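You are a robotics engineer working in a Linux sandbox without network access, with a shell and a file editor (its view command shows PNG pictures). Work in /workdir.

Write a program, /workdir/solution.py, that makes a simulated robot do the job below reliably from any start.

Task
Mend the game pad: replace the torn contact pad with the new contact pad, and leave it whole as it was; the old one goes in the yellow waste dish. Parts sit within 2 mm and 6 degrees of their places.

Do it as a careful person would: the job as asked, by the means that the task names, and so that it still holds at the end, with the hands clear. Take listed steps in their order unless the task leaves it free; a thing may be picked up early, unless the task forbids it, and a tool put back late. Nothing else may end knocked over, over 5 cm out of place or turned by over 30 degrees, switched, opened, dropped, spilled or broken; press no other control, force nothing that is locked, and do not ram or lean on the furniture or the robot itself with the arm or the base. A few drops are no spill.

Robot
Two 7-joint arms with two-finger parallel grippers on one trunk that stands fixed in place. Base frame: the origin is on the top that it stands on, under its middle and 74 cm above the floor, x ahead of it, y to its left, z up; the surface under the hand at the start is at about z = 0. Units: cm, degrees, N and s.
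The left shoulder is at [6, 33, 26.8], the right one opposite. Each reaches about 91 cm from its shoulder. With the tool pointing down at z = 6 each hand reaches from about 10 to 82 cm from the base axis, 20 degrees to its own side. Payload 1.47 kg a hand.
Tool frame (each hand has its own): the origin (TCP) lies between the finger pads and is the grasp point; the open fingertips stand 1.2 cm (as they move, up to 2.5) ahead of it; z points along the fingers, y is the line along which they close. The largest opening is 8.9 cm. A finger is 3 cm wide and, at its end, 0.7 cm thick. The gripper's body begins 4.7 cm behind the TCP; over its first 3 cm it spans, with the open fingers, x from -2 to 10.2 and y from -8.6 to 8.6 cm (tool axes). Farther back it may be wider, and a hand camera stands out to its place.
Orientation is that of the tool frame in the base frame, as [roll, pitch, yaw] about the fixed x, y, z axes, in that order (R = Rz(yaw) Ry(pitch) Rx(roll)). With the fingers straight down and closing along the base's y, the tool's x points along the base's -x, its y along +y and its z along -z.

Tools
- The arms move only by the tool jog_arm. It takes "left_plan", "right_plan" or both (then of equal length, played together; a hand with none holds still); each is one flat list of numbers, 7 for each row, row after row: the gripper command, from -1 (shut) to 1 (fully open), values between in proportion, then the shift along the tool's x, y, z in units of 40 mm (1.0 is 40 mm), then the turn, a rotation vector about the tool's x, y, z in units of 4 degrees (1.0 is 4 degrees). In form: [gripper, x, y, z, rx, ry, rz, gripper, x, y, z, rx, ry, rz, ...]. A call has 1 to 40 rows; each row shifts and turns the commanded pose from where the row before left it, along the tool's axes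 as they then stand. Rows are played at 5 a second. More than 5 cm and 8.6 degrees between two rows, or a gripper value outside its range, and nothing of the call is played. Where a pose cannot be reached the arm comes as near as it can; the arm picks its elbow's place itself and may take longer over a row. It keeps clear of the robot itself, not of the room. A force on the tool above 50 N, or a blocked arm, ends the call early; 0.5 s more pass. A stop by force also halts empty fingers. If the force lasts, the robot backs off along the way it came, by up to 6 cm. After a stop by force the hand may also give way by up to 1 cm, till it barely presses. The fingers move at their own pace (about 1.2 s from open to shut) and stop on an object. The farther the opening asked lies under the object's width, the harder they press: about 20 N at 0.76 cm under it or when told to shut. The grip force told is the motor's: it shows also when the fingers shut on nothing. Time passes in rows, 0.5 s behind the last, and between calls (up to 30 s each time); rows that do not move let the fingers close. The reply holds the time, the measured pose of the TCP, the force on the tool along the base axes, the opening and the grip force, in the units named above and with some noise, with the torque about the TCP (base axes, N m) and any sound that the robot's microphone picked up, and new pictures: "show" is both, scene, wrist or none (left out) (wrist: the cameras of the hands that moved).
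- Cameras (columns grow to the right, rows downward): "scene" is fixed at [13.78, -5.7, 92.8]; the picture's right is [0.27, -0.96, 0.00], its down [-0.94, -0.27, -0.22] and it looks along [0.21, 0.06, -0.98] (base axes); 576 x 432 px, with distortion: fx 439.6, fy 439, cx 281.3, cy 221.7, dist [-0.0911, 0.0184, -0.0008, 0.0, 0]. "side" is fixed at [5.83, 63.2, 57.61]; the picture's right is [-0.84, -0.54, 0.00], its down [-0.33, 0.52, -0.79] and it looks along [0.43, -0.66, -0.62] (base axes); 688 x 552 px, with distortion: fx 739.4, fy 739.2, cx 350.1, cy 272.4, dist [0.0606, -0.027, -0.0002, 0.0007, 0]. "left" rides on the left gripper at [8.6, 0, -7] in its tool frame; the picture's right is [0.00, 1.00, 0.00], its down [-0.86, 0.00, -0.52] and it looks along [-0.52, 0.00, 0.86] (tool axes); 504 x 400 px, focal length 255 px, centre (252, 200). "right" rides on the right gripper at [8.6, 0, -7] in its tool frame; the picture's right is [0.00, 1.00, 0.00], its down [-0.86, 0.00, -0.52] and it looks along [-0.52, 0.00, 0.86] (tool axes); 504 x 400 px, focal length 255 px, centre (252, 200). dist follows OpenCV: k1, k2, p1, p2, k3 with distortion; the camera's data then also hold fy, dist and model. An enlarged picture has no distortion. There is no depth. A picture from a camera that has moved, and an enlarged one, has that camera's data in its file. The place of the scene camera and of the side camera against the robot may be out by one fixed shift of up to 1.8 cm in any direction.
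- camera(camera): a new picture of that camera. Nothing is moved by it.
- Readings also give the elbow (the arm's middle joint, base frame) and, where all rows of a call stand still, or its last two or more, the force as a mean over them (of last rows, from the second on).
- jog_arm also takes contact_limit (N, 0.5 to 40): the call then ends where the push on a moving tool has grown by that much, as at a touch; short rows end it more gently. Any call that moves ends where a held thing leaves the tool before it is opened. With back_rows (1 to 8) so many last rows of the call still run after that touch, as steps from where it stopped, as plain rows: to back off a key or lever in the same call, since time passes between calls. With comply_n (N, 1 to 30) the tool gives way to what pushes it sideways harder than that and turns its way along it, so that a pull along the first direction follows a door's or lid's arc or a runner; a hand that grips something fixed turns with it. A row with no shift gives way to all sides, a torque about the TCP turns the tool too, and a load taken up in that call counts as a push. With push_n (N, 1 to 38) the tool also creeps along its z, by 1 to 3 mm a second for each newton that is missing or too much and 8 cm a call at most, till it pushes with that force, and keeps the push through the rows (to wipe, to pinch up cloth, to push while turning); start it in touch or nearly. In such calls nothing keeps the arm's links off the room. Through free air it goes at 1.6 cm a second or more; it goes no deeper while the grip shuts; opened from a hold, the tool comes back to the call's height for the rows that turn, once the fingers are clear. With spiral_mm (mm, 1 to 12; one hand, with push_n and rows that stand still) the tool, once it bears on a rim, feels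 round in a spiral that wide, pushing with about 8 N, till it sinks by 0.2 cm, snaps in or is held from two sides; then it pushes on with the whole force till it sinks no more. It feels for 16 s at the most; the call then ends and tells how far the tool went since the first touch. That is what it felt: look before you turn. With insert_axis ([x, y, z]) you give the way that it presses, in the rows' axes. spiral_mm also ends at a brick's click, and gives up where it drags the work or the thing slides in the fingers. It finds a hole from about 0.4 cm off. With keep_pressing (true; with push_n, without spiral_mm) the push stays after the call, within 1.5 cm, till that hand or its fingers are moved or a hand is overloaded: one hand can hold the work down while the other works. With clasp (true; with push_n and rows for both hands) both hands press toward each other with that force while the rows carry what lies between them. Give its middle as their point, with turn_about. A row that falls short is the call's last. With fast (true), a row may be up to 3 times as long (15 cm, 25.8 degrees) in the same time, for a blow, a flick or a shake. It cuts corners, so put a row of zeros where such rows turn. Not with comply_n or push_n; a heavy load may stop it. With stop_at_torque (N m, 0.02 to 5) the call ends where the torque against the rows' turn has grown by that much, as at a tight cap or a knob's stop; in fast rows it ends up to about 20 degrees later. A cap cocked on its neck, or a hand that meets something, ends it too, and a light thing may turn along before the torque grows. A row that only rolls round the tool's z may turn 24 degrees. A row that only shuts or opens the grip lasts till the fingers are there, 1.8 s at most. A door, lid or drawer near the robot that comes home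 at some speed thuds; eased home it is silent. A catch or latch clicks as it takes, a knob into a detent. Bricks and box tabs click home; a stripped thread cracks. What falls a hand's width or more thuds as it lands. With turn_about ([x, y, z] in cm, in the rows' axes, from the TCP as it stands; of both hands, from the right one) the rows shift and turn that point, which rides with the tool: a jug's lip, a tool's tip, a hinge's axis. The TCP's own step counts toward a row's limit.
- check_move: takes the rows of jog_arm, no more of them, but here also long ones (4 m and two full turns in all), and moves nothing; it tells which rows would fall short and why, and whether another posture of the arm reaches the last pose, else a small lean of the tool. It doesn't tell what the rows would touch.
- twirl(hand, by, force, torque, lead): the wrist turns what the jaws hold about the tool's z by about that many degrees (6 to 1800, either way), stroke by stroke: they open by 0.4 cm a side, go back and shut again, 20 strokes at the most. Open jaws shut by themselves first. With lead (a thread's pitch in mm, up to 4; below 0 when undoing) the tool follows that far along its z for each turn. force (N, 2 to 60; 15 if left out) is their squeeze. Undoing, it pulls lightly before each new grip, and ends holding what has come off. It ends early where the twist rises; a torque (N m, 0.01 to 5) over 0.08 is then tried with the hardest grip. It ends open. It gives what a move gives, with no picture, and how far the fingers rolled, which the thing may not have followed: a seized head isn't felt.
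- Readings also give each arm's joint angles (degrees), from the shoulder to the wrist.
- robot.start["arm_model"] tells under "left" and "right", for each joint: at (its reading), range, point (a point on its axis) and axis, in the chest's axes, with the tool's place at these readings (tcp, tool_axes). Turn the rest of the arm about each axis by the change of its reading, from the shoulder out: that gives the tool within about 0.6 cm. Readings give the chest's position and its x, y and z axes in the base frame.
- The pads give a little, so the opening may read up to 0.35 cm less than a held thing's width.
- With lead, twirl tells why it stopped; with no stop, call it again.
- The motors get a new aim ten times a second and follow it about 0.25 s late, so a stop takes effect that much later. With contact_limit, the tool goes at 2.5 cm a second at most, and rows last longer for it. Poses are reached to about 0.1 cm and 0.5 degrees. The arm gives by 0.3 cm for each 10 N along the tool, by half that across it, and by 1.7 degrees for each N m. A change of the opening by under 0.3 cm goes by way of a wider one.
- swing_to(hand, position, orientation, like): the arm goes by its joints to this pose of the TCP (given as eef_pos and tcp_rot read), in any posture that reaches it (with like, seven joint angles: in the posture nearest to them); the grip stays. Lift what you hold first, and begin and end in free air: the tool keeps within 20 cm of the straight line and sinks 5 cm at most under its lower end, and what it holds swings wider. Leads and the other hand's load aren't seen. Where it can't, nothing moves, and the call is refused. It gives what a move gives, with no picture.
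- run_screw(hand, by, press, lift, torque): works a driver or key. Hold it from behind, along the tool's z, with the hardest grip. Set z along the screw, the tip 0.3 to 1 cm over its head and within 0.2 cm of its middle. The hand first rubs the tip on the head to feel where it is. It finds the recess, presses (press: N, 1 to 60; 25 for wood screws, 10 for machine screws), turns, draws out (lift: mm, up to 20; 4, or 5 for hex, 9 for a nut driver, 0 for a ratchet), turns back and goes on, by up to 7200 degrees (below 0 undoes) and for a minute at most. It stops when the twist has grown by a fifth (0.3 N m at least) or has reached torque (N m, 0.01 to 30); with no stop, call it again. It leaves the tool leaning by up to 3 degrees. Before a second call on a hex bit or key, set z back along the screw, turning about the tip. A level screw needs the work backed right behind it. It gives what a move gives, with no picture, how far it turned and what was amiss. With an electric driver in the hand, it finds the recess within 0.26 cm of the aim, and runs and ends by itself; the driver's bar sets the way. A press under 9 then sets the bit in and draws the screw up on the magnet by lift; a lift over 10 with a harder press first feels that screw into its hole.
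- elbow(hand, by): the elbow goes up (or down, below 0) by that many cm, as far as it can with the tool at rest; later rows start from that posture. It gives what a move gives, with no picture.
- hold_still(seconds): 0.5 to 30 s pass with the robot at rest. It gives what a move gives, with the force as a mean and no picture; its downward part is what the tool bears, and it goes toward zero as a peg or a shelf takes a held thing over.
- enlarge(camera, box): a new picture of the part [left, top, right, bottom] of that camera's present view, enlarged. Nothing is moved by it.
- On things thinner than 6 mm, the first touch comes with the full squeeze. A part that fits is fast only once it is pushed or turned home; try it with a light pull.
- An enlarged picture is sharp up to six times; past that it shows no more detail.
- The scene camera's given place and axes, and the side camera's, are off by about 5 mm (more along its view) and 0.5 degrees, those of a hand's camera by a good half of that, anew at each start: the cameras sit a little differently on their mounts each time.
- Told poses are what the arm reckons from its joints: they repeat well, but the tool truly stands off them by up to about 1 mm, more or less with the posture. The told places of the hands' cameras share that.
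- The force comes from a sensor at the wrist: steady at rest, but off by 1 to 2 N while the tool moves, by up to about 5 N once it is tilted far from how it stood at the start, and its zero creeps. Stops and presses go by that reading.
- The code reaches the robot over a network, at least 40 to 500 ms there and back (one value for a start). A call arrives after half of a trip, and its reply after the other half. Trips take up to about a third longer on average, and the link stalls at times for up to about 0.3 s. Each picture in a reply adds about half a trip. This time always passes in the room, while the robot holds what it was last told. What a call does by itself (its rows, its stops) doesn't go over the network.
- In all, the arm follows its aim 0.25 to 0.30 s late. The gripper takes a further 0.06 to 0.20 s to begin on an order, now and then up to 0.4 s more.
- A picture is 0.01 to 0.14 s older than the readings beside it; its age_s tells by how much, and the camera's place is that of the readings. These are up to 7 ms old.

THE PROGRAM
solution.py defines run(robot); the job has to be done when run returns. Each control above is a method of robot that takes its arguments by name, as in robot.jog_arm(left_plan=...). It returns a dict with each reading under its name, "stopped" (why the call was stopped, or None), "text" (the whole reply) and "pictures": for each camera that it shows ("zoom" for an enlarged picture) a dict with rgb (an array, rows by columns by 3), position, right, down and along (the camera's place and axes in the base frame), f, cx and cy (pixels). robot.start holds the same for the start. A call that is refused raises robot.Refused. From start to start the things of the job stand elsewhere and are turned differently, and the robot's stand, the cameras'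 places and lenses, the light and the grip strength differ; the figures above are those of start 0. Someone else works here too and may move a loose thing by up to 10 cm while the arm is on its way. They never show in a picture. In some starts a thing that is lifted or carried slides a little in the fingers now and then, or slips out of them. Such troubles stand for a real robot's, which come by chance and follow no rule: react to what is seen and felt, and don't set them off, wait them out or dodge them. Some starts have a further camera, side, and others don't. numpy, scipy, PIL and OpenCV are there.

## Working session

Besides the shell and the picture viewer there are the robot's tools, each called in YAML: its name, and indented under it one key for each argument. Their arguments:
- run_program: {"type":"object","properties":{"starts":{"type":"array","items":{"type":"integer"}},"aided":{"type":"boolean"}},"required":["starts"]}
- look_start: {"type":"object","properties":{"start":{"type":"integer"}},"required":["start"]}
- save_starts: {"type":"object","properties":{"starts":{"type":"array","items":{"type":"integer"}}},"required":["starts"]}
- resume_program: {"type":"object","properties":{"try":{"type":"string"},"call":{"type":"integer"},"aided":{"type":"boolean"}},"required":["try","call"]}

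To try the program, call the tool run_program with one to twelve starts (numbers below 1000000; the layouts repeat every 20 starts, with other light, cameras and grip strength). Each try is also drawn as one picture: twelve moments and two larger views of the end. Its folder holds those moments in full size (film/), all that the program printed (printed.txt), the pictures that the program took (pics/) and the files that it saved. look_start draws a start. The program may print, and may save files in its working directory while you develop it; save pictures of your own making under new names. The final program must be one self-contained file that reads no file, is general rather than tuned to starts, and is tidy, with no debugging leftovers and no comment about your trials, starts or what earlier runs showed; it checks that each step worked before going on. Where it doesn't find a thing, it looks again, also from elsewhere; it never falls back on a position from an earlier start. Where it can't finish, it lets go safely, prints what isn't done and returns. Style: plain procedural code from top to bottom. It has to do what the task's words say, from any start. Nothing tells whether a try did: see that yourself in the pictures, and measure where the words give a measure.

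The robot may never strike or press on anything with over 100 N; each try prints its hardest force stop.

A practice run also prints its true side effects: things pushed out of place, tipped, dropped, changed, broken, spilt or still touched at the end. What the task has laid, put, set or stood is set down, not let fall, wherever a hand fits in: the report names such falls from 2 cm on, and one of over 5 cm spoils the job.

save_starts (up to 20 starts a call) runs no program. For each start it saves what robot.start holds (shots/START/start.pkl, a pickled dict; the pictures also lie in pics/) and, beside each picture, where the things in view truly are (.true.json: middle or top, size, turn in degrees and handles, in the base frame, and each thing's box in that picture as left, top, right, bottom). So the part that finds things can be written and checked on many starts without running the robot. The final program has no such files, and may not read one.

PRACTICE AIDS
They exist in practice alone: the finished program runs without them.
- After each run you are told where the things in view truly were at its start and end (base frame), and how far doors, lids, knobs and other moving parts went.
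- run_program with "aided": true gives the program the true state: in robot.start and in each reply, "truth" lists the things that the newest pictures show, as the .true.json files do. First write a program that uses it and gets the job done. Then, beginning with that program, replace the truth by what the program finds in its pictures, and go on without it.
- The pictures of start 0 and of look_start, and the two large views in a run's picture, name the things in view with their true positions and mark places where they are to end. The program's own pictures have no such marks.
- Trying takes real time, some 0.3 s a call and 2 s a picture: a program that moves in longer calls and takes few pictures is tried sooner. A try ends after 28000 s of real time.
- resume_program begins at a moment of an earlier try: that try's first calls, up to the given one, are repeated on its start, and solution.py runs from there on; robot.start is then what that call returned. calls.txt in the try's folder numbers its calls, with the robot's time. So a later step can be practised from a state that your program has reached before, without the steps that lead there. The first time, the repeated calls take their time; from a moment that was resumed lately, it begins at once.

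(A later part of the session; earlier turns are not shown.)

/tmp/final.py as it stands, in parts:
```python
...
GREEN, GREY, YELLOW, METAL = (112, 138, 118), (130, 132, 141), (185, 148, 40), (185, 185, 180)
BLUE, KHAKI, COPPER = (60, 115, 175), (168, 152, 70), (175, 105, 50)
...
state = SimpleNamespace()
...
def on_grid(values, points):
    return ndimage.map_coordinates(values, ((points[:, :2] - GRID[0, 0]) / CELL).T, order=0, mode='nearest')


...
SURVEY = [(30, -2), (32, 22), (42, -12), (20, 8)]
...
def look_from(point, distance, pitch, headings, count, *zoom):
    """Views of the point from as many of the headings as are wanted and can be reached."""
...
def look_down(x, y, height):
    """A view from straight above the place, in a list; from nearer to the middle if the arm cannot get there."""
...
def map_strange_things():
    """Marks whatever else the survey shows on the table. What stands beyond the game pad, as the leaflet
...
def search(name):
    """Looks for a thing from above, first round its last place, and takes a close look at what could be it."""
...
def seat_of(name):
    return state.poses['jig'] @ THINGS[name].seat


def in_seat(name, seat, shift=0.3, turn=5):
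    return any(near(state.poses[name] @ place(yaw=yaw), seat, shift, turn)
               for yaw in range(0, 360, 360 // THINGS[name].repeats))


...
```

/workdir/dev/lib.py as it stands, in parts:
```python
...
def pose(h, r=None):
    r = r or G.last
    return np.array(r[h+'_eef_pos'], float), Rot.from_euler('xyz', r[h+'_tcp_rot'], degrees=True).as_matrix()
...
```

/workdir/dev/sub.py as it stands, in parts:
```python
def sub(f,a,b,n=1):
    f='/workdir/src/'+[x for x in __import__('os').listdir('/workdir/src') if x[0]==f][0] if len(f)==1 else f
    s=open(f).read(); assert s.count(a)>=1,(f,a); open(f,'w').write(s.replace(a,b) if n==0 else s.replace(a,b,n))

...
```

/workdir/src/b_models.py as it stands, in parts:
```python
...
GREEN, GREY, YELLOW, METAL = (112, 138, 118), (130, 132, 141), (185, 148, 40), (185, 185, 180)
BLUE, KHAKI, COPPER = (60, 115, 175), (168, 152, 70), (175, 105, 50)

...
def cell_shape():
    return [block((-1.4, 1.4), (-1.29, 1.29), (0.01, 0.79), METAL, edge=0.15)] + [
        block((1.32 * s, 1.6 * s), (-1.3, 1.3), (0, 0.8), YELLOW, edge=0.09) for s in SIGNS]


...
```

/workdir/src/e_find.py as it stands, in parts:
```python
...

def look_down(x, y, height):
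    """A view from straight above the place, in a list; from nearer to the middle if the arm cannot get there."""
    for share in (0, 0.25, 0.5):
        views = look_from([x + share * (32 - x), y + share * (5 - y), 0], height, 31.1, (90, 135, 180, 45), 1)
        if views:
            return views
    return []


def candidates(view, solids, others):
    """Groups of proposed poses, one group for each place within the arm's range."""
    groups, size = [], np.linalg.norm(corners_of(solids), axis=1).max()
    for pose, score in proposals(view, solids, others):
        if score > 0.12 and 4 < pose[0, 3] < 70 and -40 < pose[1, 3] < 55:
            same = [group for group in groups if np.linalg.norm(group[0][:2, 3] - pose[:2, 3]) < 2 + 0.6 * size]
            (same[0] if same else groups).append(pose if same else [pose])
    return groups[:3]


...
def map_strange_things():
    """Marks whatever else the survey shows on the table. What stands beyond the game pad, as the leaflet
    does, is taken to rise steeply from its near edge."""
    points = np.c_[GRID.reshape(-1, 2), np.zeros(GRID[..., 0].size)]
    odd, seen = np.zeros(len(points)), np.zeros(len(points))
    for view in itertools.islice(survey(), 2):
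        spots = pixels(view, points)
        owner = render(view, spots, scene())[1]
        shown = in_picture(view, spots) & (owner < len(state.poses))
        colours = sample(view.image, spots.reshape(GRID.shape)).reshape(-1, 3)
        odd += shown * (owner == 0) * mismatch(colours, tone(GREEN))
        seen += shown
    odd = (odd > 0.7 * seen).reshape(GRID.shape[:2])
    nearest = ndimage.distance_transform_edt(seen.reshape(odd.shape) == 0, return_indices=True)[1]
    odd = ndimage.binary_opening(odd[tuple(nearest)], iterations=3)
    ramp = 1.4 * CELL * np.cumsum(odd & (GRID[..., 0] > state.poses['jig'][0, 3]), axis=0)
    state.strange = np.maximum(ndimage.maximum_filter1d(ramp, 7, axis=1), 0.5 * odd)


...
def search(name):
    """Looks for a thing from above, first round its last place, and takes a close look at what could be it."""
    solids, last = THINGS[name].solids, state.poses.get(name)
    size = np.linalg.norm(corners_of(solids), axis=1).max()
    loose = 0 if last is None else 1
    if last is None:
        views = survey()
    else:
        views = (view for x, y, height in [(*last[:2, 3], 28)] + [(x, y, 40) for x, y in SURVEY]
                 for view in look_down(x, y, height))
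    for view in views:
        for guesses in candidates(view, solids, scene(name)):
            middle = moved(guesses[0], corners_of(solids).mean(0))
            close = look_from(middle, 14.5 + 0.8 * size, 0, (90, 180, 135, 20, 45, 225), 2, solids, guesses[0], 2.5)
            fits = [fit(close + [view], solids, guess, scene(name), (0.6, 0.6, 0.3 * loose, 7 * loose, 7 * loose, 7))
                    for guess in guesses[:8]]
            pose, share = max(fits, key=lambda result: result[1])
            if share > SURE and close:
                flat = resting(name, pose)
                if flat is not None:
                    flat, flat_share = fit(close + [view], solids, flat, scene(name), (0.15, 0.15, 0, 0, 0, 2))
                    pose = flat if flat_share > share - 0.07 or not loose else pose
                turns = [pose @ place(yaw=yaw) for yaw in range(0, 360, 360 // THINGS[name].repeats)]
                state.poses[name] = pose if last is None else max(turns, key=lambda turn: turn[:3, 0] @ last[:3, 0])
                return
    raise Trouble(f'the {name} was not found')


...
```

```bash
cd /workdir && cat src/f_work*
```

```text
# ------------------------------------------------------------------------------------------- handling

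FEELING = [(0, 0), (0.1, 0), (-0.1, 0), (0, 0.12), (0, -0.12), (0.2, 0), (-0.2, 0), (0.12, 0.2), (-0.12, -0.2),
           (-0.12, 0.2), (0.12, -0.2)]
LEEWAY = {'aside': (1.0, 20), 'dish': (0, 0), 'seat': (0.2, 4)}


def seat_of(name):
    return state.poses['jig'] @ THINGS[name].seat


def in_seat(name, seat, shift=0.3, turn=5):
    return any(near(state.poses[name] @ place(yaw=yaw), seat, shift, turn)
               for yaw in range(0, 360, 360 // THINGS[name].repeats))


def possible_grips(name, pose):
    """Ways to grip the part as it lies, the most usual first."""
    options = []
    turns = (0, 90, 180, 270) if THINGS[name].repeats == 4 else (0,)
    for rank, grip in enumerate(THINGS[name].grips):
        for turn, flip, (order, (slide, lean)), lift, level in itertools.product(
                turns, (0, 180), enumerate(grip.stances), (0, 0.1, 0.2), range(2 if tilt_of(pose) > 1 else 1)):
            ahead = tip(grip.width)
            hold = place(grip.x, 0, grip.z + lift, grip.heading) @ place(slide, yaw=flip) @ DOWN
            hold = hold @ nudge([0, 0, 0, 0, lean, 0]) @ place(1.2 * np.sign(lean), 0, -ahead)
            tool = pose @ place(yaw=turn) @ hold
            tool = tool @ nudge([0, 0, ahead, level * np.degrees(np.arcsin(tool[2, 1])), 0, 0]) @ place(z=-ahead)
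            cost = 3 * rank + flip / 120 + 0.5 * (order + level) + abs(lean) / 15 + 8 * lift
            cost += abs(wrist_of(tool) - 120) / 400
            options.append(SimpleNamespace(cost=cost, turn=turn, lean=lean, tool=tool, hold=hold, **vars(grip)))
    return sorted(options, key=lambda option: option.cost)


def choose_grip(name, for_seat):
    """A grip for which the hand has room where the part lies and, if that can be had, also at its seat."""
    seated = in_seat(name, seat_of(name))
    options = possible_grips(name, seat_of(name) if seated else state.poses[name])
    for fitting in (True, False)[not for_seat:]:
        refused = []
        for grip in options:
            places = [grip.tool] + fitting * [seat_of(name) @ grip.hold]
            if any(near(tool, other, 1.5, 10) for tool in places for other in refused):
                continue
            if all(has_room(tool, (grip.opening, grip.width), name) for tool in places):
                far = [tool for tool in places if not reachable(tool)]
                refused += far
                if not far:
                    grip.fits = fitting and grip.lean == 0 and tilt_of(state.poses[name]) < 2
                    grip.tool = state.poses[name] @ inverse(seat_of(name)) @ grip.tool if seated else grip.tool
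                    return grip
    return None


def locate(name):
    """Looks at the part from above the place where it would be gripped; searches if it is not there."""
    grip = choose_grip(name, False) if state.steady else None
    state.steady = True
    if grip is not None:
        cross(raised(grip.tool, 3.0))
    if grip is None or not check(name, 0.25, 3):
        search(name)


def pick(name, for_seat):
    """Grips the part and notes how it sits in the hand. Tells whether it can go into its seat like that."""
    grip = choose_grip(name, for_seat)
    if grip is None:
        raise Trouble(f'the {name} lies where the fingers cannot grip it')
    roomy = not in_seat(name, seat_of(name)) and has_room(grip.tool, [grip.opening + 0.9], name)
    set_opening(grip.opening + 0.6 * roomy)
    before = state.poses[name]
    if not near(raised(grip.tool, state.aim[2, 3] - grip.tool[2, 3]), state.aim, 0.5, 5):
        cross(grip.tool)
    move(raised(grip.tool, 1.7), 1.2)
    move(grip.tool, 0.3, touch=4)
    if tool_pose()[2, 3] > grip.tool[2, 3] + 0.2:
        raise Mishap('the fingers met something')
    if not check(name, 0.12, 1.5) or not near(before, state.poses[name], 0.3, 6):
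        raise Mishap('it is not between the fingers')
    state.seats.setdefault(name, state.poses[name])
    state.poses[name] = state.poses[name] @ place(yaw=grip.turn)
    offset = difference(state.poses[name] @ grip.hold, tool_pose()) * [1, 0, 1, 0, 1, 0]
    set_opening(grip.width - 0.8)
    state.load, state.held, state.hold, state.steady = name, inverse(grip.hold @ nudge(offset)), grip, True
    [(held, share)] = fits_in_hand((0.08, 0.08, 0, 0, 0, 1))
    if share > SURE:
        state.held = held
    return grip.fits


def check_grip():
    if abs(state.reading['left_opening'] - state.hold.width) > 0.25:
        raise Mishap('the fingers do not hold it')


def fits_in_hand(*spreads):
    """Fits the held part to a new picture, once for each spread (in the tool's axes). Gives poses in the hand."""
    check_grip()
    solids, axes = THINGS[state.load].solids, np.abs(state.held[:3, :3].T)
    view = look(solids, tool_pose() @ state.held)
    fits = [fit([view], solids, view.tool @ state.held, scene(state.load), np.r_[axes @ spread[:3], axes @ spread[3:]])
            for spread in spreads]
    return [(inverse(view.tool) @ pose, share) for pose, share in fits]


def kept_in_hand():
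    """Looks whether the held part has kept its place in the fingers, and notes where it is if it has slid."""
    (_, share), (slid, slid_share) = fits_in_hand((0.01, 0.04, 0, 0, 0, 0.5), (0.4, 0.05, 0.4, 0.3, 5, 1))
    corners = corners_of(THINGS[state.load].solids)
    drift = moved(slid, corners) - moved(state.held, corners)
    astray = drift[:, 2].mean() > 0.12 or np.linalg.norm(drift, axis=1).max() > 0.35
    kept = max(share, slid_share) > 0.25 and not (astray and slid_share > share + 0.15)
    if not kept and slid_share > SURE:
        state.held = slid
    state.steady &= kept
    return kept


def carry(goal, height):
    """Carries the held part to that height over the goal. Tells whether it has kept its place in the hand."""
    cross(raised(goal, height) @ inverse(state.held))
    if kept_in_hand():
        move(raised(goal, height) @ inverse(state.held), 1.0)
    return state.steady


def release():
    """Opens the fingers as far as there was room for them, and lifts the hand clear."""
    if state.load:
        state.poses[state.load] = tool_pose() @ state.held
        state.load = None
        set_opening(state.hold.opening)
    move(overhead(state.aim), 1.0)


def set_down(goal):
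    """Lowers the held part on to the goal until it touches, and lets go. Tells whether it did."""
    name, target = state.load, goal @ inverse(state.held)
    if not near(target, state.aim, 1.3, 3):
        move(raised(target, 1.0), 0.5, touch=4)
    move(raised(target, -0.6), 0.18, touch=3)
    check_grip()
    if tool_pose()[2, 3] > target[2, 3] + 0.6 and state.steady and kept_in_hand():
        return False
    release()
    state.poses[name] = goal
    return True


def footprint(points, margin):
    """A mask over the grid's cells, round the middle one, that covers the points with a margin."""
    cells = np.rint(points[:, 1::-1] / CELL).astype(np.int32)
    half = int(np.abs(cells).max() + margin / CELL) + 1
    mask = cv2.fillConvexPoly(np.zeros((2 * half + 1,) * 2, np.uint8), cv2.convexHull(cells + half), 1)
    return (CELL * ndimage.distance_transform_edt(1 - mask) <= margin).astype(np.uint8)


def free_places(name):
    """Poses in which the held part can be laid aside, with room for the fingers. The board is too thin
    to be gripped well on a flat surface, so it goes on a rail of the mat."""
    others, square = scene(name), yaw_of(state.poses['jig'])
    rails = [place(*moved(state.poses['mat'], [x, 0, 1.2]), square) for x in RAILS]
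    if name == 'board':
        for rail in rails:
            if tops(others, moved(rail, np.mgrid[-2:2:9j, -6:6:25j, 0:1].reshape(3, -1).T))[0].max() < 1.3:
                yield rail
    elif in_seat('board', seat_of('board')):
        others.append((THINGS['board'].solids, rails[0]))
    height = tops(others, GRID.reshape(-1, 2))[0].reshape(GRID.shape[:2]).astype(np.float32)
    height[ndimage.binary_fill_holes(ndimage.binary_dilation(height > 0.5, iterations=2))] = 9
    wish = moved(state.poses['jig'], [*THINGS[name].aside, 0])[:2]
    fingers = hand_points(state.hold.opening + 0.6)
    fingers = moved(inverse(state.held), fingers[fingers[:, 2] > 0])
    for yaw in (square, yaw_of(tool_pose() @ state.held)):
        corners = moved(place(yaw=yaw), corners_of(THINGS[name].solids))
        level = cv2.erode(height, footprint(corners, 0.4))
        flat = cv2.dilate(height, footprint(np.r_[corners, moved(place(yaw=yaw), fingers)], 0.6)) < level + 0.05
        flat &= (level < 1) & (cv2.dilate(state.strange, footprint(corners, 1.5)) == 0)
        spots, levels = GRID[flat], level[flat]
        costs = np.linalg.norm(spots - wish, axis=1)
        for centre, cramped in (((0, 0), 21), (SHOULDER, 28)):
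            costs += 4 * np.maximum(cramped - np.linalg.norm(spots - centre, axis=1), 0)
        for _ in range(min(15, len(spots))):
            best = costs.argmin()
            yield place(*spots[best], levels[best], yaw)
            costs[np.linalg.norm(spots - spots[best], axis=1) < 3] += 1e3


def lay_aside():
    name = state.load
    for goal in free_places(name):
        tool = goal @ inverse(state.held)
        if has_room(tool, [state.hold.opening], name) and reachable(tool):
            carry(goal, 1.0)
            if set_down(goal):
                return
    raise Trouble(f'there is no place to lay the {name}')


def insert():
    """Lowers the held part into its seat, feeling round where it catches. Tells whether it went home."""
    name = state.load
    seat = state.seats[name]
    for x, y in FEELING:
        target = seat @ place(x, y) @ inverse(state.held)
        if (x, y) != (0, 0):
            clear = tool_pose()[2, 3] + 0.35
            move(raised(state.aim, 0.35), 0.4)
            move(raised(target, clear - target[2, 3]), 0.4)
        state.sound = None
        move(raised(target, -0.45), 0.15, touch=3)
        if tool_pose()[2, 3] < target[2, 3] + 0.3 and state.sound != 'snap':
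            move(raised(target, -0.65), 0.11, touch=8)
        check_grip()
        down = tool_pose()[2, 3] < target[2, 3] + 0.2
        if down and (state.sound == 'snap' or not THINGS[name].snaps):
            move(raised(state.aim, -0.11), 0.2)
            release()
            state.poses[name] = seat
            return state.sound != 'pop'
    return False


def put_in_dish():
    """Sets the held part down in the middle of the dish, if the dish is still where it was."""
    dish = state.poses['dish']
    goals = [dish @ place(0, 0, 0.4, yaw) for yaw in range(0, 360, 90)]
    goals.sort(key=lambda goal: abs(wrist_of(goal @ inverse(state.held)) - 120))
    for goal in goals:
        if reachable(goal @ inverse(state.held)):
            carry(goal, 2.6)
            state.poses[state.load] = tool_pose() @ state.held
            if check('dish', 0.4, 3) and near(dish, state.poses['dish'], 1.0, 20):
                return set_down(goal)
            break
    return False


def in_dish(name):
    x, y, z = difference(state.poses['dish'], state.poses[name])[:3]
    return abs(x) < 4 and abs(y) < 3 and z < 0.8


def bring(name, where):
    """Brings a part 'aside', to the 'dish' or to its 'seat', and goes on until a look shows it there."""
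    arrived = False
    for _ in range(10):
        try:
            if where == 'dish' and not arrived:
                search('dish')
            expected = state.poses[name]
            locate(name)
            if where == 'dish' and in_dish(name) or arrived and near(expected, state.poses[name], *LEEWAY[where]):
                return
            arrived = False
            fits = pick(name, where == 'seat')
            if where == 'dish':
                arrived = put_in_dish()
            elif fits and carry(state.seats[name], 1.6):
                arrived = insert()
            if state.load:
                lay_aside()
                arrived = where == 'aside'
        except Mishap as mishap:
            print(f'{name}: {mishap}; trying again')
            state.steady = False
            release()
    raise Trouble(f'the {name} could not be brought to its place')


# -------------------------------------------------------------------------------------------- the job

def get_ready(robot):
    """Moves the right arm out of the way and finds everything on the table."""
    vars(state).update(robot=robot, reading=robot.start, grip=1.0, load=None, steady=True, snapped=0, survey=[], seats={},
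                       poses={'table': np.eye(4)}, lens=np.eye(4), tint=np.zeros(3), strange=np.zeros(GRID.shape[:2]))
    state.mount = inverse(tool_pose()) @ pose_of(robot.start['pictures']['left'])
    image = tone(robot.start['pictures']['left']['rgb'])
    greenish = image[image @ [-0.5, 1, -0.5] > 0.08]
    state.tint = np.median(greenish, axis=0) - tone(GREEN)
    swing('right', [46.3, -35.1, 47.1], 340, [-3, -8, 0, 85, 0, 103, -163])
    swing('left', [38.6, 14.2, 30.1], 90, [30, -20, 0, 125, 0, 75, -60])
    find_game_pad()
    for name in ('mat', 'dish', 'new pad'):
        search(name)
    map_strange_things()


def put_together():
    """Seats the parts in their order. If one has popped out again meanwhile, goes back as far as that one."""
    order, count = ['new pad'] + COVERING[::-1], 0
    state.seats['new pad'] = state.seats['torn pad']
    for _ in range(40):
        if state.snapped < sum(THINGS[name].snaps for name in order[:count]):
            count -= 1
            print(f'A part has come loose; taking the {order[count]} off again')
            bring(order[count], 'aside')
        elif count < len(order):
            bring(order[count], 'seat')
            count += 1
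        else:
            return
    raise Trouble('the parts do not stay in their seats')


def run(robot):
    to_do = ['open the game pad', 'put the torn pad in the dish', 'fit the new pad and close the game pad']
    try:
        get_ready(robot)
        for name in COVERING:
            bring(name, 'aside')
        to_do.pop(0)
        bring('torn pad', 'dish')
        to_do.pop(0)
        put_together()
        print('The new contact pad is in, the game pad is closed and the torn pad lies in the dish.')
    except (Trouble, Mishap, robot.Refused) as trouble:
        print(f'Stopped: {trouble}. Not done:', '; '.join(to_do))
        if state.load:
            move(raised(state.aim, -6), 0.3, touch=3)
        release()
    move(raised(state.aim, 8), 3.0)
```

```bash
cd /workdir && cat dev/build.sh dev/hook.py dev/inject.py dev/resume.py dev/sub.py dev/sum.py dev/pic.py
```

```text
#!/bin/bash
cd /workdir; cat src/a_head.py src/b_models.py src/c_see.py src/d_move.py src/e_find.py src/f_work.py > /tmp/final.py
if [ "$1" = final ]; then cp /tmp/final.py solution.py; else cat /tmp/final.py dev/hook.py "$@" > solution.py; fi
python -m py_compile solution.py && wc -l /tmp/final.py


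# ---- development logging
import pickle as _pk, traceback as _tb, time as _time
_LOG = open('log.txt', 'w'); _N = [0]; _truth = [[]]; _depth = [0]; _calls = [0]
def _log(*a): _LOG.write('  ' * _depth[0] + ' '.join(str(x) for x in a) + '\n'); _LOG.flush()
_print = print
def print(*a): _log('PRINT', *a); _print(*a)
def _s(p):
    return '(%.2f %.2f %.2f y%.1f t%.1f)' % (*p[:3, 3], yaw_of(p), min(tilt_of(p), 180 - tilt_of(p)))
def _d(d): return '[%.2f %.2f %.2f | %.1f %.1f %.1f]' % tuple(d)
def _name(solids):
    for n, t in THINGS.items():
        if t.solids is solids: return n
    return 'closed'
class _Robot:
    def __init__(s, r): s.r = r; s.start = r.start; s.Refused = r.Refused
    def __getattr__(s, k):
        f = getattr(s.r, k)
        def g(**kw):
            r = f(**kw); _calls[0] += 1
            if k in ('camera', 'enlarge'):
                _N[0] += 1; pic = list(r['pictures'].values())[0]; _truth[0] = r.get('truth') or []
                cv2.imwrite('v%03d.jpg' % _N[0], pic['rgb'][:, :, ::-1], [cv2.IMWRITE_JPEG_QUALITY, 97])
                d = {a: b for a, b in pic.items() if a != 'rgb'}
                d.update(reading={a: b for a, b in state.reading.items() if a not in ('pictures', 'arm_model', 'truth')},
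                         poses=dict(state.poses), lens=state.lens, tint=state.tint, truth=_truth[0], load=state.load)
                _pk.dump(d, open('v%03d.pkl' % _N[0], 'wb'))
            if k == 'check_move' and 'every row' not in r['text']: _log('unreach', r['text'][:110])
            return r
        return g
_fit = fit
def fit(views, solids, guess, others, spread, *a):
    p, s = _fit(views, solids, guess, others, spread, *a)
    _log('fit v%03d' % _N[0], _name(solids), 'share %.2f' % s, _s(p), _d(difference(guess, p)), _d(difference(np.eye(4), state.lens)) if a else '', 'LOW' if s < SURE + .08 else '')
    _pk.dump((_name(solids), guess, p, spread, len(views)), open('v%03d.fit' % _N[0], 'ab'))
    return p, s
_follow = follow
def follow(poses, touch=None):
    ok = None
    try:
        ok = _follow(poses, touch); return ok
    finally:
        r = state.reading; snd = re.findall('heard:.*', r['text'])
        if touch or not ok or snd:
            _log('move t=%.0f' % r['time_s'], 'touch', touch, 'ok' if ok else 'STOP', 'off %.2f %.2f %.2f' % tuple(tool_pose()[:3, 3] - poses[-1][:3, 3]),
                 'F', r['left_ft_force'], 'o', r['left_opening'], ' '.join(snd).upper(), '' if touch and 'changed by' in (r['stopped'] or '') else (r['stopped'] or '')[:90])
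def _wrap(n, tell):
    f = globals()[n]
    def g(*a, **k):
        _log(n, *[x if isinstance(x, (str, bool)) else _s(x) for x in a if isinstance(x, (str, bool, np.ndarray))], 't=%.0f' % state.reading['time_s'], 'j3=%.0f' % state.reading['left_joint angles'][2])
        _depth[0] += 1
        try:
            r = f(*a, **k)
            if tell: _log('->', tell(r))
            return r
        finally: _depth[0] -= 1
    globals()[n] = g
for _n in ('bring', 'search', 'lay_aside', 'put_in_dish'): _wrap(_n, None)
for _n in ('insert', 'carry', 'kept_in_hand'): _wrap(_n, str)
_wrap('pick', lambda r: '%s o=%.2f g=%.0f F=%s tool %s' % (r, state.reading['left_opening'], state.reading['left_grasp_force'], state.reading['left_ft_force'], _s(tool_pose())))
_bring = bring
def bring(name, where):
    _pk.dump((_calls[0], {k: v for k, v in vars(state).items() if k not in ('robot', 'reading', 'survey')}), open('at_%s_%s.pkl' % (name.replace(' ', ''), where), 'wb'))
    return _bring(name, where)
_run = run
def run(robot):
    try: _run(_Robot(robot))
    except Exception: _log(_tb.format_exc()); raise
    finally: _pk.dump(dict(strange=state.strange, poses=state.poses), open('end.pkl', 'wb')); _log('END t=%.0f cpu=%.0f' % (state.reading['time_s'], _time.process_time()))

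# ---- fault injection: let the part go somewhere on its way
_armed = [None]; _rng = [None]; CHANCE = {}
_bring2 = bring
def bring(name, where):
    rng = np.random.default_rng([int(abs(state.mount[0, 3] + state.poses['dish'][1, 3]) * 1) + _SEED, len(name), ord(name[0]), ord(name[-1]), ord(where[0])])
    _armed[0] = rng.uniform(0.15, 1.1) if rng.uniform() < CHANCE.get(name, CHANCE.get('*', 0)) else None
    return _bring2(name, where)
_cross = cross
def cross(target):
    if not state.load or _armed[0] is None: return _cross(target)
    f, _armed[0] = _armed[0], None
    start, end = overhead(state.aim), overhead(target)
    if start[2, 3] > state.aim[2, 3] + 0.15: follow(way(state.aim, start, 1.5) + [start])
    poses = way(start, end, 3.0); poses = poses[:max(1, int(round(f * len(poses))))][:38]
    poses += [poses[-1]] * (f > .9) * 2
    rows = rows_along(poses); g = (state.hold.width + 0.5) / 4.44 - 1
    for k in range(max(0, len(poses) - 3), len(poses)): rows[7 * k] = g
    state.reading = state.robot.jog_arm(left_plan=rows); state.grip = g; state.aim = tool_pose()
    _log('INJECT drop', state.load, '%.2f' % f, _s(tool_pose() @ state.held), re.findall('heard:.*', state.reading['text']))
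    raise Mishap('injected drop')
"""resume.py RUN NAME_WHERE script.py : builds solution.py that restores the saved state and runs script's steps()"""
import sys,pickle,base64,subprocess
n,st=pickle.load(open('/workdir/runs/%s/at_%s.pkl'%(sys.argv[1],sys.argv[2]),'rb'))
subprocess.run(['/workdir/dev/build.sh'],stdout=subprocess.DEVNULL)
open('/workdir/solution.py','a').write('\nimport base64\n_ST=%r\n'%base64.b64encode(pickle.dumps(st))+open('/workdir/dev/inject.py').read()+open(sys.argv[3]).read()+'''
def _run(robot):
    vars(state).update(_pk.loads(base64.b64decode(_ST))); state.robot = robot; state.survey = []
    state.reading = robot.hold_still(seconds=0.5); robot.start = robot.r.camera(camera='left')
    steps()
''')
print('call',n)
def sub(f,a,b,n=1):
    f='/workdir/src/'+[x for x in __import__('os').listdir('/workdir/src') if x[0]==f][0] if len(f)==1 else f
    s=open(f).read(); assert s.count(a)>=1,(f,a); open(f,'w').write(s.replace(a,b) if n==0 else s.replace(a,b,n))

def cut(f,a,b,new):
    f='/workdir/src/'+[x for x in __import__('os').listdir('/workdir/src') if x[0]==f][0]
    s=open(f).read(); i=s.index(a); j=s.index(b,i) if b else len(s); open(f,'w').write(s[:i]+new+s[j:])
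import sys,glob,re
# compact summary of logs: only the unusual
for d in sorted(sum([glob.glob('/workdir/runs/%s*'%a) for a in sys.argv[1:]],[]),key=lambda d:(d.split('/')[-1][:3],int(re.findall(r'start(\d+)',d)[0]))):
    try: L=open(d+'/log.txt').read().split('\n')
    except FileNotFoundError: continue
    out=[]; cur=''; ins=None; tries={}; insearch=False
    for l in L:
        s=l.strip(); ind=len(l)-len(l.lstrip())
        if s.startswith('bring'): cur=re.sub(r' t=.*','',s[6:])
        if s.startswith('search'): 
            insearch=ind
            if cur and 'dish' not in s: out.append('SEARCH %s'%s[7:])
        elif insearch is not False and ind<=insearch: insearch=False
        if s.startswith('insert'): ins=[]
        elif ins is not None:
            if s.startswith('move'):
                m=re.search(r'touch (\S+) (\S+) off \S+ \S+ (\S+)',s); snd=''.join(w[0] for w in re.findall('SNAP|POP',s))
                ins.append(('%s%s'%('' if m[1]=='3' else '+' if m[1]=='8' else '~',('%.2f'%(float(m[3])-(.45 if m[1]=='3' else .65))).replace('0.','.') if m[1]!='None' else ''))+snd)
            else:
                if sum(x[0] not in '+~' for x in ins)>1 or 'True' not in s or 'P' in ''.join(ins): out.append('%s: %s %s'%(cur[:-5],' '.join(ins),'' if 'True' in s else 'FAIL'))
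                ins=None
        if s.startswith('PRINT') and 'new contact pad is in' not in s: out.append(s[6:120])
        if s.startswith('fit') and insearch is False:
            sh=float(re.search(r'share (\S+)',s)[1])
            if sh<.5: out.append('low %s'%s[4:s.index('(')])
        if s=='-> False' and prev.startswith('fit'): out.append('slid '+cur+' '+prev[4:8])
        if 'Error' in s: out.append(s)
        if s.startswith('END'): out.append(s)
        prev=s
    print(d.split('/')[-1],'OK' if any('new contact pad is in' in l for l in L) else 'FAILED','|',' | '.join(out))
exec(open('/workdir/dev/vis.py').read())
# usage: pic.py run n[:k] ... ; draws fit k (default last) on picture n
ims=[]; run=None
for a in sys.argv[1:]:
    if '_' in a: run=a; continue
    n,*k=a.split(':'); v=hv(run,int(n))
    im=v.rgb.copy(); t=''
    if v.fits and k!=['n']:
        nm,g,p,sp,nv=v.fits[int(k[0]) if k else -1]
        if nm in THINGS: im=draw(v,THINGS[nm].solids,p,scene(nm)); t=nm
    ims.append(label(im,'%s %s %s'%(run[4:],a,t)))
sheet(ims,3 if len(ims)>4 else 2,w=504)
```

View /workdir/start0/pics/000_scene.png

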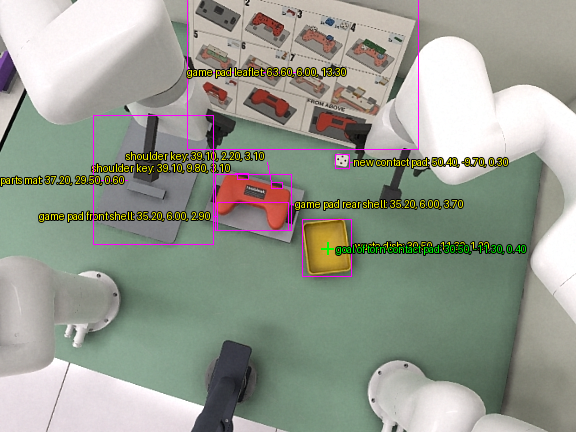

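```bash
cd /workdir && cat > /tmp/ed.py <<'EOF'
exec(open('/workdir/dev/sub.py').read())
sub('f', "state.seats.setdefault(name, state.poses[name])", "state.seats.setdefault(name, state.poses[name] if in_seat(name, seat_of(name)) else seat_of(name))")
sub('b', "(0.01, 0.79), METAL, edge=0.15)", "(0.01, 0.79), FOIL, edge=0.15)")
sub('b', "BLUE, KHAKI, COPPER = (60, 115, 175), (168, 152, 70), (175, 105, 50)", "BLUE, KHAKI, COPPER, FOIL = (60, 115, 175), (168, 152, 70), (175, 105, 50), (205, 205, 208)")
sub('e', "def look_down(x, y, height):", "def look_down(x, y, height, *zoom):")
sub('e', """        views = look_from([x + share * (32 - x), y + share * (5 - y), 0], height, 31.1, (90, 135, 180, 45), 1)
""", """        point = [x + share * (32 - x), y + share * (5 - y), 0]
        views = look_from(point, height, 31.1, (90, 135, 180, 45), 1, *zoom)
""")
sub('e', """        if score > 0.12 and 4 < pose[0, 3] < 70 and -40 < pose[1, 3] < 55:
""", """        free = on_grid(state.strange, pose[None, :3, 3])[0] < 1
        if score > 0.08 and free and 4 < pose[0, 3] < 70 and -40 < pose[1, 3] < 55:
""")
sub('e', "odd = ndimage.binary_opening(odd[tuple(nearest)], iterations=3)", "odd = ndimage.binary_opening(odd[tuple(nearest)], np.ones((8, 8)))")
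sub('e', """        views = (view for x, y, height in [(*last[:2, 3], 28)] + [(x, y, 40) for x, y in SURVEY]
                 for view in look_down(x, y, height))
""", """        stations = [(*last[:2, 3], 28, solids, last, 11)] + [(x, y, 40) for x, y in SURVEY]
        views = (view for station in stations for view in look_down(*station))
""")
sub('f', """    for name in ('mat', 'dish', 'new pad'):
        search(name)
    map_strange_things()
""", """    search('mat')
    search('dish')
    map_strange_things()
    search('new pad')
""")
EOF
python /tmp/ed.py && cat > /tmp/cfg.py <<'EOF'
_SEED = 3; CHANCE = {'*': 0.0, 'board': 1.0}
EOF
dev/build.sh dev/inject.py /tmp/cfg.py; ls runs/025_start30/*.pkl | grep at_; cat dev/vis.py | head -80
```

```text
1124 /tmp/final.py
runs/025_start30/at_board_aside.pkl
runs/025_start30/at_board_seat.pkl
runs/025_start30/at_cell_aside.pkl
runs/025_start30/at_cell_seat.pkl
runs/025_start30/at_frame_aside.pkl
runs/025_start30/at_frame_seat.pkl
runs/025_start30/at_leftkey_aside.pkl
runs/025_start30/at_leftkey_seat.pkl
runs/025_start30/at_leftmotor_aside.pkl
runs/025_start30/at_leftmotor_seat.pkl
runs/025_start30/at_newpad_seat.pkl
runs/025_start30/at_rearshell_aside.pkl
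runs/025_start30/at_rearshell_seat.pkl
runs/025_start30/at_rightkey_aside.pkl
runs/025_start30/at_rightkey_seat.pkl
runs/025_start30/at_rightmotor_aside.pkl
runs/025_start30/at_rightmotor_seat.pkl
runs/025_start30/at_tornpad_dish.pkl
import pickle, json, glob, sys, time
for _f in ('a_head','b_models','c_see'): exec(open('/workdir/src/%s.py'%_f).read())
state.lens=np.eye(4); state.poses={'table':np.eye(4)}
def loadview(f):
    p=pickle.load(open(f if f.endswith('.pkl') else f+'.pkl','rb')); r=p['reading']
    cam=np.eye(4); cam[:3,:3]=Rotation.from_matrix(np.stack([p['right'],p['down'],p['along']],1)).as_matrix(); cam[:3,3]=p['position']
    tool=np.eye(4); tool[:3,:3]=Rotation.from_euler('xyz',r['left_tcp_rot'],degrees=True).as_matrix(); tool[:3,3]=r['left_eef_pos']
    return SimpleNamespace(rgb=p['rgb'],image=tone(p['rgb']),camera=cam,f=p['f'],centre=np.array([p['cx'],p['cy']])-.5,tool=tool,fingers=finger_shape(r['left_opening']),opening=r['left_opening'],name=f)
TABLE=([block((-20,100),(-70,90),(-1,0),GREEN)],np.eye(4))
def draw(view,solids,pose,others,k=1,im=None,col=(0,255,255)):
    if im is None: im=cv2.resize(view.rgb,None,fx=k,fy=k,interpolation=cv2.INTER_CUBIC)
    pts,_,_=outline(view,solids,pose,others)
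    for u,v in (pixels(view,moved(pose,pts))+.5)*k-.5: cv2.circle(im,(int(round(u)),int(round(v))),0 if k<2 else 1,col,-1)
    return im
def sheet(ims,cols,f='/workdir/pics/m.png',w=None):
    if w: ims=[cv2.resize(i,(w,int(i.shape[0]*w/i.shape[1])),interpolation=cv2.INTER_AREA) for i in ims]
    h=max(i.shape[0] for i in ims); W=max(i.shape[1] for i in ims)
    ims=[np.pad(i,((0,h-i.shape[0]),(0,W-i.shape[1]),(0,0))) for i in ims]
    while len(ims)%cols: ims.append(ims[0]*0)
    cv2.imwrite(f,np.vstack([np.hstack(ims[k:k+cols]) for k in range(0,len(ims),cols)])[:,:,::-1])
def show(p): return np.round(difference(np.eye(4),p),3)
def shifted(solids,pose): return [solid(moved(pose,s.corners),s.colour) for s in solids]
def synth(view,things):
    h,w=view.image.shape[:2]; s=np.stack(np.meshgrid(np.arange(w),np.arange(h)),-1).reshape(-1,2).astype(float)
    return np.clip(np.exp(render(view,s,things)[2])-20,0,255).astype(np.uint8).reshape(h,w,3)
def quick(view,solids,pose,others,blur=1.0):
    pts,ac,ch=outline(view,solids,pose,others)
    if len(pts)<3: return np.zeros(0)
    key='b%g'%blur
    if not hasattr(view,key): setattr(view,key,cv2.GaussianBlur(view.image,(0,0),blur))
    im=getattr(view,key); s=pixels(view,moved(pose,pts))[:,None]; a=ac[:,None]
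    j=(sample(im,s+1.0*blur*a)-sample(im,s-1.0*blur*a))[:,0]
    al=np.maximum(np.sum(j*unit(ch),1),0); al*=(al/(np.linalg.norm(j,axis=1)+1e-6))**2
    return al/(al+.4)
def tune(build,P,views,others,free=None,rounds=((3,.12),(2,.05),(1.2,.025),(1.2,.012)),verbose=True):
    # build(P)->(solids,pose)
    P=dict(P); free=free or list(P)
    def score(P,blur):
        s,p=build(P); return np.concatenate([quick(v,s,p,others,blur) for v in views]).mean()
    for blur,st in rounds:
        best=score(P,blur)
        for rep in range(2):
            for k in free:
                for sg in (1,-1):
                    ok=False
                    for i in range(8):
                        Q=dict(P); Q[k]=P[k]+sg*st*(3 if k[0]=='r' and k[1] in 'xyz' else 1)
                        try: s=score(Q,blur)
                        except Exception as e: break
                        if s>best+1e-5: P,best,ok=Q,s,True
                        else: break
                    if ok: break
        if verbose: print(blur,round(best,3),{k:round(P[k],2) for k in free})
    return P
def orthov(view,x0,x1,y0,y1,z,res):
    xs=np.arange(x1,x0,-1/res); ys=np.arange(y1,y0,-1/res)
    X,Y=np.meshgrid(xs,ys,indexing='ij')
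    uv=pixels(view,np.stack([X,Y,np.full_like(X,z)],-1).reshape(-1,3)).reshape(*X.shape,2).astype(np.float32)
    return cv2.remap(view.rgb,uv[...,0],uv[...,1],cv2.INTER_CUBIC)
def hv(run,n,setstate=True):
    d=glob.glob('/workdir/runs/%s'%run)[0]; p=pickle.load(open('%s/v%03d.pkl'%(d,n),'rb')); r=p['reading']
    rgb=cv2.imread('%s/v%03d.jpg'%(d,n))[:,:,::-1].copy()
    cam=np.eye(4); cam[:3,:3]=Rotation.from_matrix(np.stack([p['right'],p['down'],p['along']],1)).as_matrix(); cam[:3,3]=p['position']
    tool=np.eye(4); tool[:3,:3]=Rotation.from_euler('xyz',r['left_tcp_rot'],degrees=True).as_matrix(); tool[:3,3]=r['left_eef_pos']
    if setstate: state.lens=p['lens']; state.poses=p['poses']; state.tint=p['tint']
    fits=[]
    try:
        f=open('%s/v%03d.fit'%(d,n),'rb')
        while 1: fits.append(pickle.load(f))
    except (EOFError,FileNotFoundError): pass
    return SimpleNamespace(rgb=rgb,image=tone(rgb)-p['tint'],camera=cam,f=p['f'],centre=np.array([p['cx'],p['cy']])-.5,tool=tool,fingers=finger_shape(r['left_opening']),opening=r['left_opening'],name='%s/%d'%(run,n),fits=fits,truth=p['truth'],p=p)
def label(im,t):
    im=np.ascontiguousarray(im); cv2.putText(im,t,(4,16),0,.5,(0,0,0),3); cv2.putText(im,t,(4,16),0,.5,(255,255,0),1); return im
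def dataset(runs,names=None,inhand=False):
    out=[]
    for d in sorted(sum([glob.glob('/workdir/runs/%s*'%a) for a in runs],[])):
        r=d.split('/')[-1]
        for f in sorted(glob.glob(d+'/v*.fit')):
            n=int(f[-7:-4]); v=hv(r,n)
            if not v.fits: continue
```

```bash
cd /workdir && dev/build.sh
```

```text
1124 /tmp/final.py
```

run_program:
  starts: [0,22,26,28,31,20,12,6]
  aided: true

```text
start 0: the program ran to its end; ended at 356 s after 252 calls; force stops 0; side effects: none; picture: runs/026_start0/film.png
truly, at the start (base frame, cm): new contact pad middle [50.4, -9.7, 0.3], turned -86.0 degrees; game pad front shell middle [35.2, 6.0, 2.9], turned -90.0 degrees; shoulder key middle [39.1, 9.8, 3.1], turned -90.0 degrees; shoulder key middle [39.1, 2.2, 3.1], turned -90.0 degrees; game pad rear shell middle [35.2, 6.0, 3.7], turned -90.0 degrees; yellow waste dish top [30.5, -11.3, 0.4], turned 22.0 degrees; waste dish middle [30.5, -11.3, 1.2], turned 22.0 degrees; game pad leaflet middle [63.6, 6.0, 13.3], turned -90.0 degrees; parts mat middle [37.2, 29.5, 0.6], turned -90.0 degrees
truly, at the end (base frame, cm): new contact pad middle [50.4, -9.7, 0.3], turned -86.0 degrees; arrow key rubber middle [37.0, 1.6, 2.5], turned -90.0 degrees; game pad board middle [36.7, 20.1, 2.1], turned -85.0 degrees; game pad front shell middle [35.2, 6.0, 2.9], turned -90.0 degrees; inner frame middle [23.6, 6.0, 0.3], turned -90.0 degrees; rumble motor middle [49.8, 16.0, 0.8], turned -90.0 degrees; rumble motor middle [49.8, -3.5, 0.8], turned -90.0 degrees; shoulder key middle [44.5, 12.5, 0.9], turned -90.0 degrees; shoulder key middle [44.5, -0.5, 0.9], turned -90.0 degrees; pouch cell middle [48.1, 6.0, 0.4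], turned -90.0 degrees; game pad rear shell middle [46.6, 29.5, 1.5], turned -90.0 degrees; torn contact pad middle [37.0, 10.4, 2.5], turned -90.0 degrees; yellow waste dish top [30.5, -11.3, 0.4], turned 22.0 degrees; parts mat middle [37.2, 29.5, 0.6], turned -90.0 degrees; waste dish middle [30.5, -11.3, 1.2], turned 22.0 degrees
cell: it slipped out of the fingers; trying again
board: it slipped out of the fingers; trying again
Stopped: the board was not found. Not done: open the game pad; put the torn pad in the dish; fit the new pad and close the game pad

start 22: the program ran to its end; ended at 539 s after 451 calls; force stops 0; side effects: none; picture: runs/026_start22/film.png
truly, at the start (base frame, cm): new contact pad middle [38.5, 0.3, 0.3], turned 86.0 degrees; game pad front shell middle [25.2, 6.0, 2.9], turned -90.0 degrees; shoulder key middle [29.1, 9.8, 3.1], turned -90.0 degrees; shoulder key middle [29.1, 2.2, 3.1], turned -90.0 degrees; game pad rear shell middle [25.2, 6.0, 3.7], turned -90.0 degrees; yellow waste dish top [23.0, -10.9, 0.4], turned -161.0 degrees; game pad leaflet middle [53.6, 6.0, 13.3], turned -90.0 degrees; parts mat middle [27.2, 29.5, 0.6], turned -90.0 degrees; waste dish middle [23.0, -10.9, 1.2], turned -161.0 degrees
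truly, at the end (base frame, cm): new contact pad middle [27.0, 10.4, 2.5], turned 91.0 degrees; game pad front shell middle [25.2, 6.0, 2.9], turned -90.0 degrees; shoulder key middle [29.1, 9.8, 3.1], turned -90.0 degrees; shoulder key middle [29.1, 2.2, 3.1], turned -90.0 degrees; game pad rear shell middle [25.2, 6.0, 3.7], turned -90.0 degrees; torn contact pad middle [23.3, -10.7, 0.7], turned -155.0 degrees; yellow waste dish top [23.0, -10.9, 0.4], turned -161.0 degrees; waste dish middle [23.0, -10.9, 1.2], turned -161.0 degrees; game pad leaflet middle [53.6, 6.0, 13.3], turned -90.0 degrees; parts mat middle [27.2, 29.5, 0.6], turned -90.0 degrees
torn pad: it slipped out of the fingers; trying again
The new contact pad is in, the game pad is closed and the torn pad lies in the dish.

start 26: the program ran to its end; ended at 467 s after 436 calls; force stops 0; side effects: none; picture: runs/026_start26/film.png
truly, at the start (base frame, cm): new contact pad middle [45.7, -14.5, 0.3], turned -103.0 degrees; game pad front shell middle [35.2, 6.0, 2.9], turned -90.0 degrees; shoulder key middle [39.1, 9.8, 3.1], turned -90.0 degrees; shoulder key middle [39.1, 2.2, 3.1], turned -90.0 degrees; game pad rear shell middle [35.2, 6.0, 3.7], turned -90.0 degrees; yellow waste dish top [34.8, -13.6, 0.4], turned 83.0 degrees; waste dish middle [34.8, -13.6, 1.2], turned 83.0 degrees; game pad leaflet middle [63.6, 6.0, 13.3], turned -90.0 degrees; parts mat middle [37.2, 29.5, 0.6], turned -90.0 degrees
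truly, at the end (base frame, cm): new contact pad middle [37.0, 10.4, 2.5], turned -90.0 degrees; game pad front shell middle [35.2, 6.0, 2.9], turned -90.0 degrees; shoulder key middle [39.1, 9.8, 3.1], turned -90.0 degrees; shoulder key middle [39.1, 2.2, 3.1], turned -90.0 degrees; game pad rear shell middle [35.2, 6.0, 3.7], turned -90.0 degrees; torn contact pad middle [34.9, -13.7, 0.7], turned -97.0 degrees; yellow waste dish top [34.8, -13.6, 0.4], turned 83.0 degrees; waste dish middle [34.8, -13.6, 1.2], turned 83.0 degrees; game pad leaflet middle [63.6, 6.0, 13.3], turned -90.0 degrees; parts mat middle [37.2, 29.5, 0.6], turned -90.0 degrees
The new contact pad is in, the game pad is closed and the torn pad lies in the dish.

start 28: the program ran to its end; ended at 599 s after 494 calls; force stops 0; side effects: none; picture: runs/026_start28/film.png
truly, at the start (base frame, cm): new contact pad middle [34.5, -4.9, 0.3], turned 127.0 degrees; game pad front shell middle [30.2, 11.0, 2.9], turned -90.0 degrees; shoulder key middle [34.1, 14.8, 3.1], turned -90.0 degrees; shoulder key middle [34.1, 7.2, 3.1], turned -90.0 degrees; game pad rear shell middle [30.2, 11.0, 3.7], turned -90.0 degrees; yellow waste dish top [26.7, -18.0, 0.4], turned -90.0 degrees; waste dish middle [26.7, -18.0, 1.2], turned -90.0 degrees; game pad leaflet middle [58.6, 11.0, 13.3], turned -90.0 degrees; parts mat middle [32.2, 34.5, 0.6], turned -90.0 degrees
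truly, at the end (base frame, cm): new contact pad middle [32.0, 15.4, 2.5], turned 180.0 degrees; game pad front shell middle [30.2, 11.0, 2.9], turned -90.0 degrees; shoulder key middle [34.1, 14.8, 3.1], turned -90.0 degrees; shoulder key middle [34.1, 7.2, 3.1], turned -90.0 degrees; game pad rear shell middle [30.2, 11.0, 3.7], turned -90.0 degrees; torn contact pad middle [26.6, -18.1, 0.7], turned -90.0 degrees; yellow waste dish top [26.7, -18.0, 0.4], turned -90.0 degrees; game pad leaflet middle [58.6, 11.0, 13.3], turned -90.0 degrees; parts mat middle [32.2, 34.5, 0.6], turned -90.0 degrees; waste dish middle [26.7, -18.0, 1.2], turned -90.0 degrees
cell: it slipped out of the fingers; trying again
left motor: it is not between the fingers; trying again
The new contact pad is in, the game pad is closed and the torn pad lies in the dish.

start 31: the program ran to its end; ended at 450 s after 454 calls; force stops 0; side effects: none; picture: runs/026_start31/film.png
truly, at the start (base frame, cm): new contact pad middle [35.2, 1.8, 0.3], turned 164.0 degrees; game pad front shell middle [25.2, 6.0, 2.9], turned -90.0 degrees; shoulder key middle [29.1, 9.8, 3.1], turned -90.0 degrees; shoulder key middle [29.1, 2.2, 3.1], turned -90.0 degrees; game pad rear shell middle [25.2, 6.0, 3.7], turned -90.0 degrees; yellow waste dish top [22.9, -14.8, 0.4], turned 121.0 degrees; game pad leaflet middle [53.6, 6.0, 13.3], turned -90.0 degrees; parts mat middle [27.2, 29.5, 0.6], turned -90.0 degrees; waste dish middle [22.9, -14.8, 1.2], turned 121.0 degrees
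truly, at the end (base frame, cm): new contact pad middle [26.9, 10.4, 2.5], turned -90.0 degrees; game pad front shell middle [25.2, 6.0, 2.9], turned -90.0 degrees; shoulder key middle [29.1, 9.8, 3.1], turned -90.0 degrees; shoulder key middle [29.1, 2.2, 3.1], turned -90.0 degrees; game pad rear shell middle [25.2, 6.0, 3.7], turned -90.0 degrees; torn contact pad middle [23.0, -14.9, 0.7], turned -149.0 degrees; yellow waste dish top [22.9, -14.8, 0.4], turned 121.0 degrees; waste dish middle [22.9, -14.8, 1.2], turned 121.0 degrees; game pad leaflet middle [53.6, 6.0, 13.3], turned -90.0 degrees; parts mat middle [27.2, 29.5, 0.6], turned -90.0 degrees
The new contact pad is in, the game pad is closed and the torn pad lies in the dish.

start 20: the program ran to its end; ended at 458 s after 419 calls; force stops 0; side effects: none; picture: runs/026_start20/film.png
truly, at the start (base frame, cm): new contact pad middle [50.4, -9.7, 0.3], turned -86.0 degrees; game pad front shell middle [35.2, 6.0, 2.9], turned -90.0 degrees; shoulder key middle [39.1, 9.8, 3.1], turned -90.0 degrees; shoulder key middle [39.1, 2.2, 3.1], turned -90.0 degrees; game pad rear shell middle [35.2, 6.0, 3.7], turned -90.0 degrees; yellow waste dish top [30.5, -11.3, 0.4], turned 22.0 degrees; waste dish middle [30.5, -11.3, 1.2], turned 22.0 degrees; parts mat middle [37.2, 29.5, 0.6], turned -90.0 degrees; game pad leaflet middle [63.6, 6.0, 13.3], turned -90.0 degrees
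truly, at the end (base frame, cm): new contact pad middle [36.9, 10.4, 2.5], turned 0.0 degrees; game pad front shell middle [35.2, 6.0, 2.9], turned -90.0 degrees; shoulder key middle [39.1, 9.8, 3.1], turned -90.0 degrees; shoulder key middle [39.1, 2.2, 3.1], turned -90.0 degrees; game pad rear shell middle [35.2, 6.0, 3.7], turned -90.0 degrees; torn contact pad middle [30.3, -11.4, 0.7], turned -158.0 degrees; yellow waste dish top [30.5, -11.3, 0.4], turned 22.0 degrees; waste dish middle [30.5, -11.3, 1.2], turned 22.0 degrees; game pad leaflet middle [63.6, 6.0, 13.3], turned -90.0 degrees; parts mat middle [37.2, 29.5, 0.6], turned -90.0 degrees
The new contact pad is in, the game pad is closed and the torn pad lies in the dish.

start 12: the program ran to its end; ended at 643 s after 479 calls; force stops 0; side effects: none; picture: runs/026_start12/film.png
truly, at the start (base frame, cm): new contact pad middle [11.1, 0.6, 0.3], turned -13.0 degrees; game pad front shell middle [25.2, 6.0, 2.9], turned -90.0 degrees; shoulder key middle [29.1, 9.8, 3.1], turned -90.0 degrees; shoulder key middle [29.1, 2.2, 3.1], turned -90.0 degrees; game pad rear shell middle [25.2, 6.0, 3.7], turned -90.0 degrees; yellow waste dish top [25.9, -12.1, 0.4], turned 70.0 degrees; game pad leaflet middle [53.6, 6.0, 13.3], turned -90.0 degrees; parts mat middle [27.2, 29.5, 0.6], turned -90.0 degrees; waste dish middle [25.9, -12.1, 1.2], turned 70.0 degrees
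truly, at the end (base frame, cm): new contact pad middle [27.0, 10.4, 2.5], turned 0.0 degrees; game pad front shell middle [25.2, 6.0, 2.9], turned -90.0 degrees; shoulder key middle [29.1, 9.8, 3.1], turned -90.0 degrees; shoulder key middle [29.1, 2.2, 3.1], turned -90.0 degrees; game pad rear shell middle [25.2, 6.0, 3.7], turned -90.0 degrees; torn contact pad middle [26.0, -12.3, 0.7], turned -110.0 degrees; yellow waste dish top [25.9, -12.1, 0.4], turned 71.0 degrees; waste dish middle [25.9, -12.1, 1.2], turned 71.0 degrees; game pad leaflet middle [53.6, 6.0, 13.3], turned -90.0 degrees; parts mat middle [27.2, 29.5, 0.6], turned -90.0 degrees
The new contact pad is in, the game pad is closed and the torn pad lies in the dish.

start 6: the program ran to its end; ended at 500 s after 425 calls; force stops 0; side effects: none; picture: runs/026_start6/film.png
truly, at the start (base frame, cm): new contact pad middle [45.7, -14.5, 0.3], turned -103.0 degrees; game pad front shell middle [35.2, 6.0, 2.9], turned -90.0 degrees; shoulder key middle [39.1, 9.8, 3.1], turned -90.0 degrees; shoulder key middle [39.1, 2.2, 3.1], turned -90.0 degrees; game pad rear shell middle [35.2, 6.0, 3.7], turned -90.0 degrees; yellow waste dish top [34.8, -13.6, 0.4], turned 83.0 degrees; waste dish middle [34.8, -13.6, 1.2], turned 83.0 degrees; parts mat middle [37.2, 29.5, 0.6], turned -90.0 degrees; game pad leaflet middle [63.6, 6.0, 13.3], turned -90.0 degrees
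truly, at the end (base frame, cm): new contact pad middle [37.0, 10.4, 2.5], turned -90.0 degrees; game pad front shell middle [35.2, 6.0, 2.9], turned -90.0 degrees; shoulder key middle [39.1, 9.8, 3.1], turned -90.0 degrees; shoulder key middle [39.1, 2.2, 3.1], turned -90.0 degrees; game pad rear shell middle [35.2, 6.0, 3.7], turned -90.0 degrees; torn contact pad middle [35.0, -13.8, 0.7], turned -97.0 degrees; yellow waste dish top [34.8, -13.6, 0.4], turned 83.0 degrees; waste dish middle [34.8, -13.6, 1.2], turned 83.0 degrees; game pad leaflet middle [63.6, 6.0, 13.3], turned -90.0 degrees; parts mat middle [37.2, 29.5, 0.6], turned -90.0 degrees
The new contact pad is in, the game pad is closed and the torn pad lies in the dish.
```

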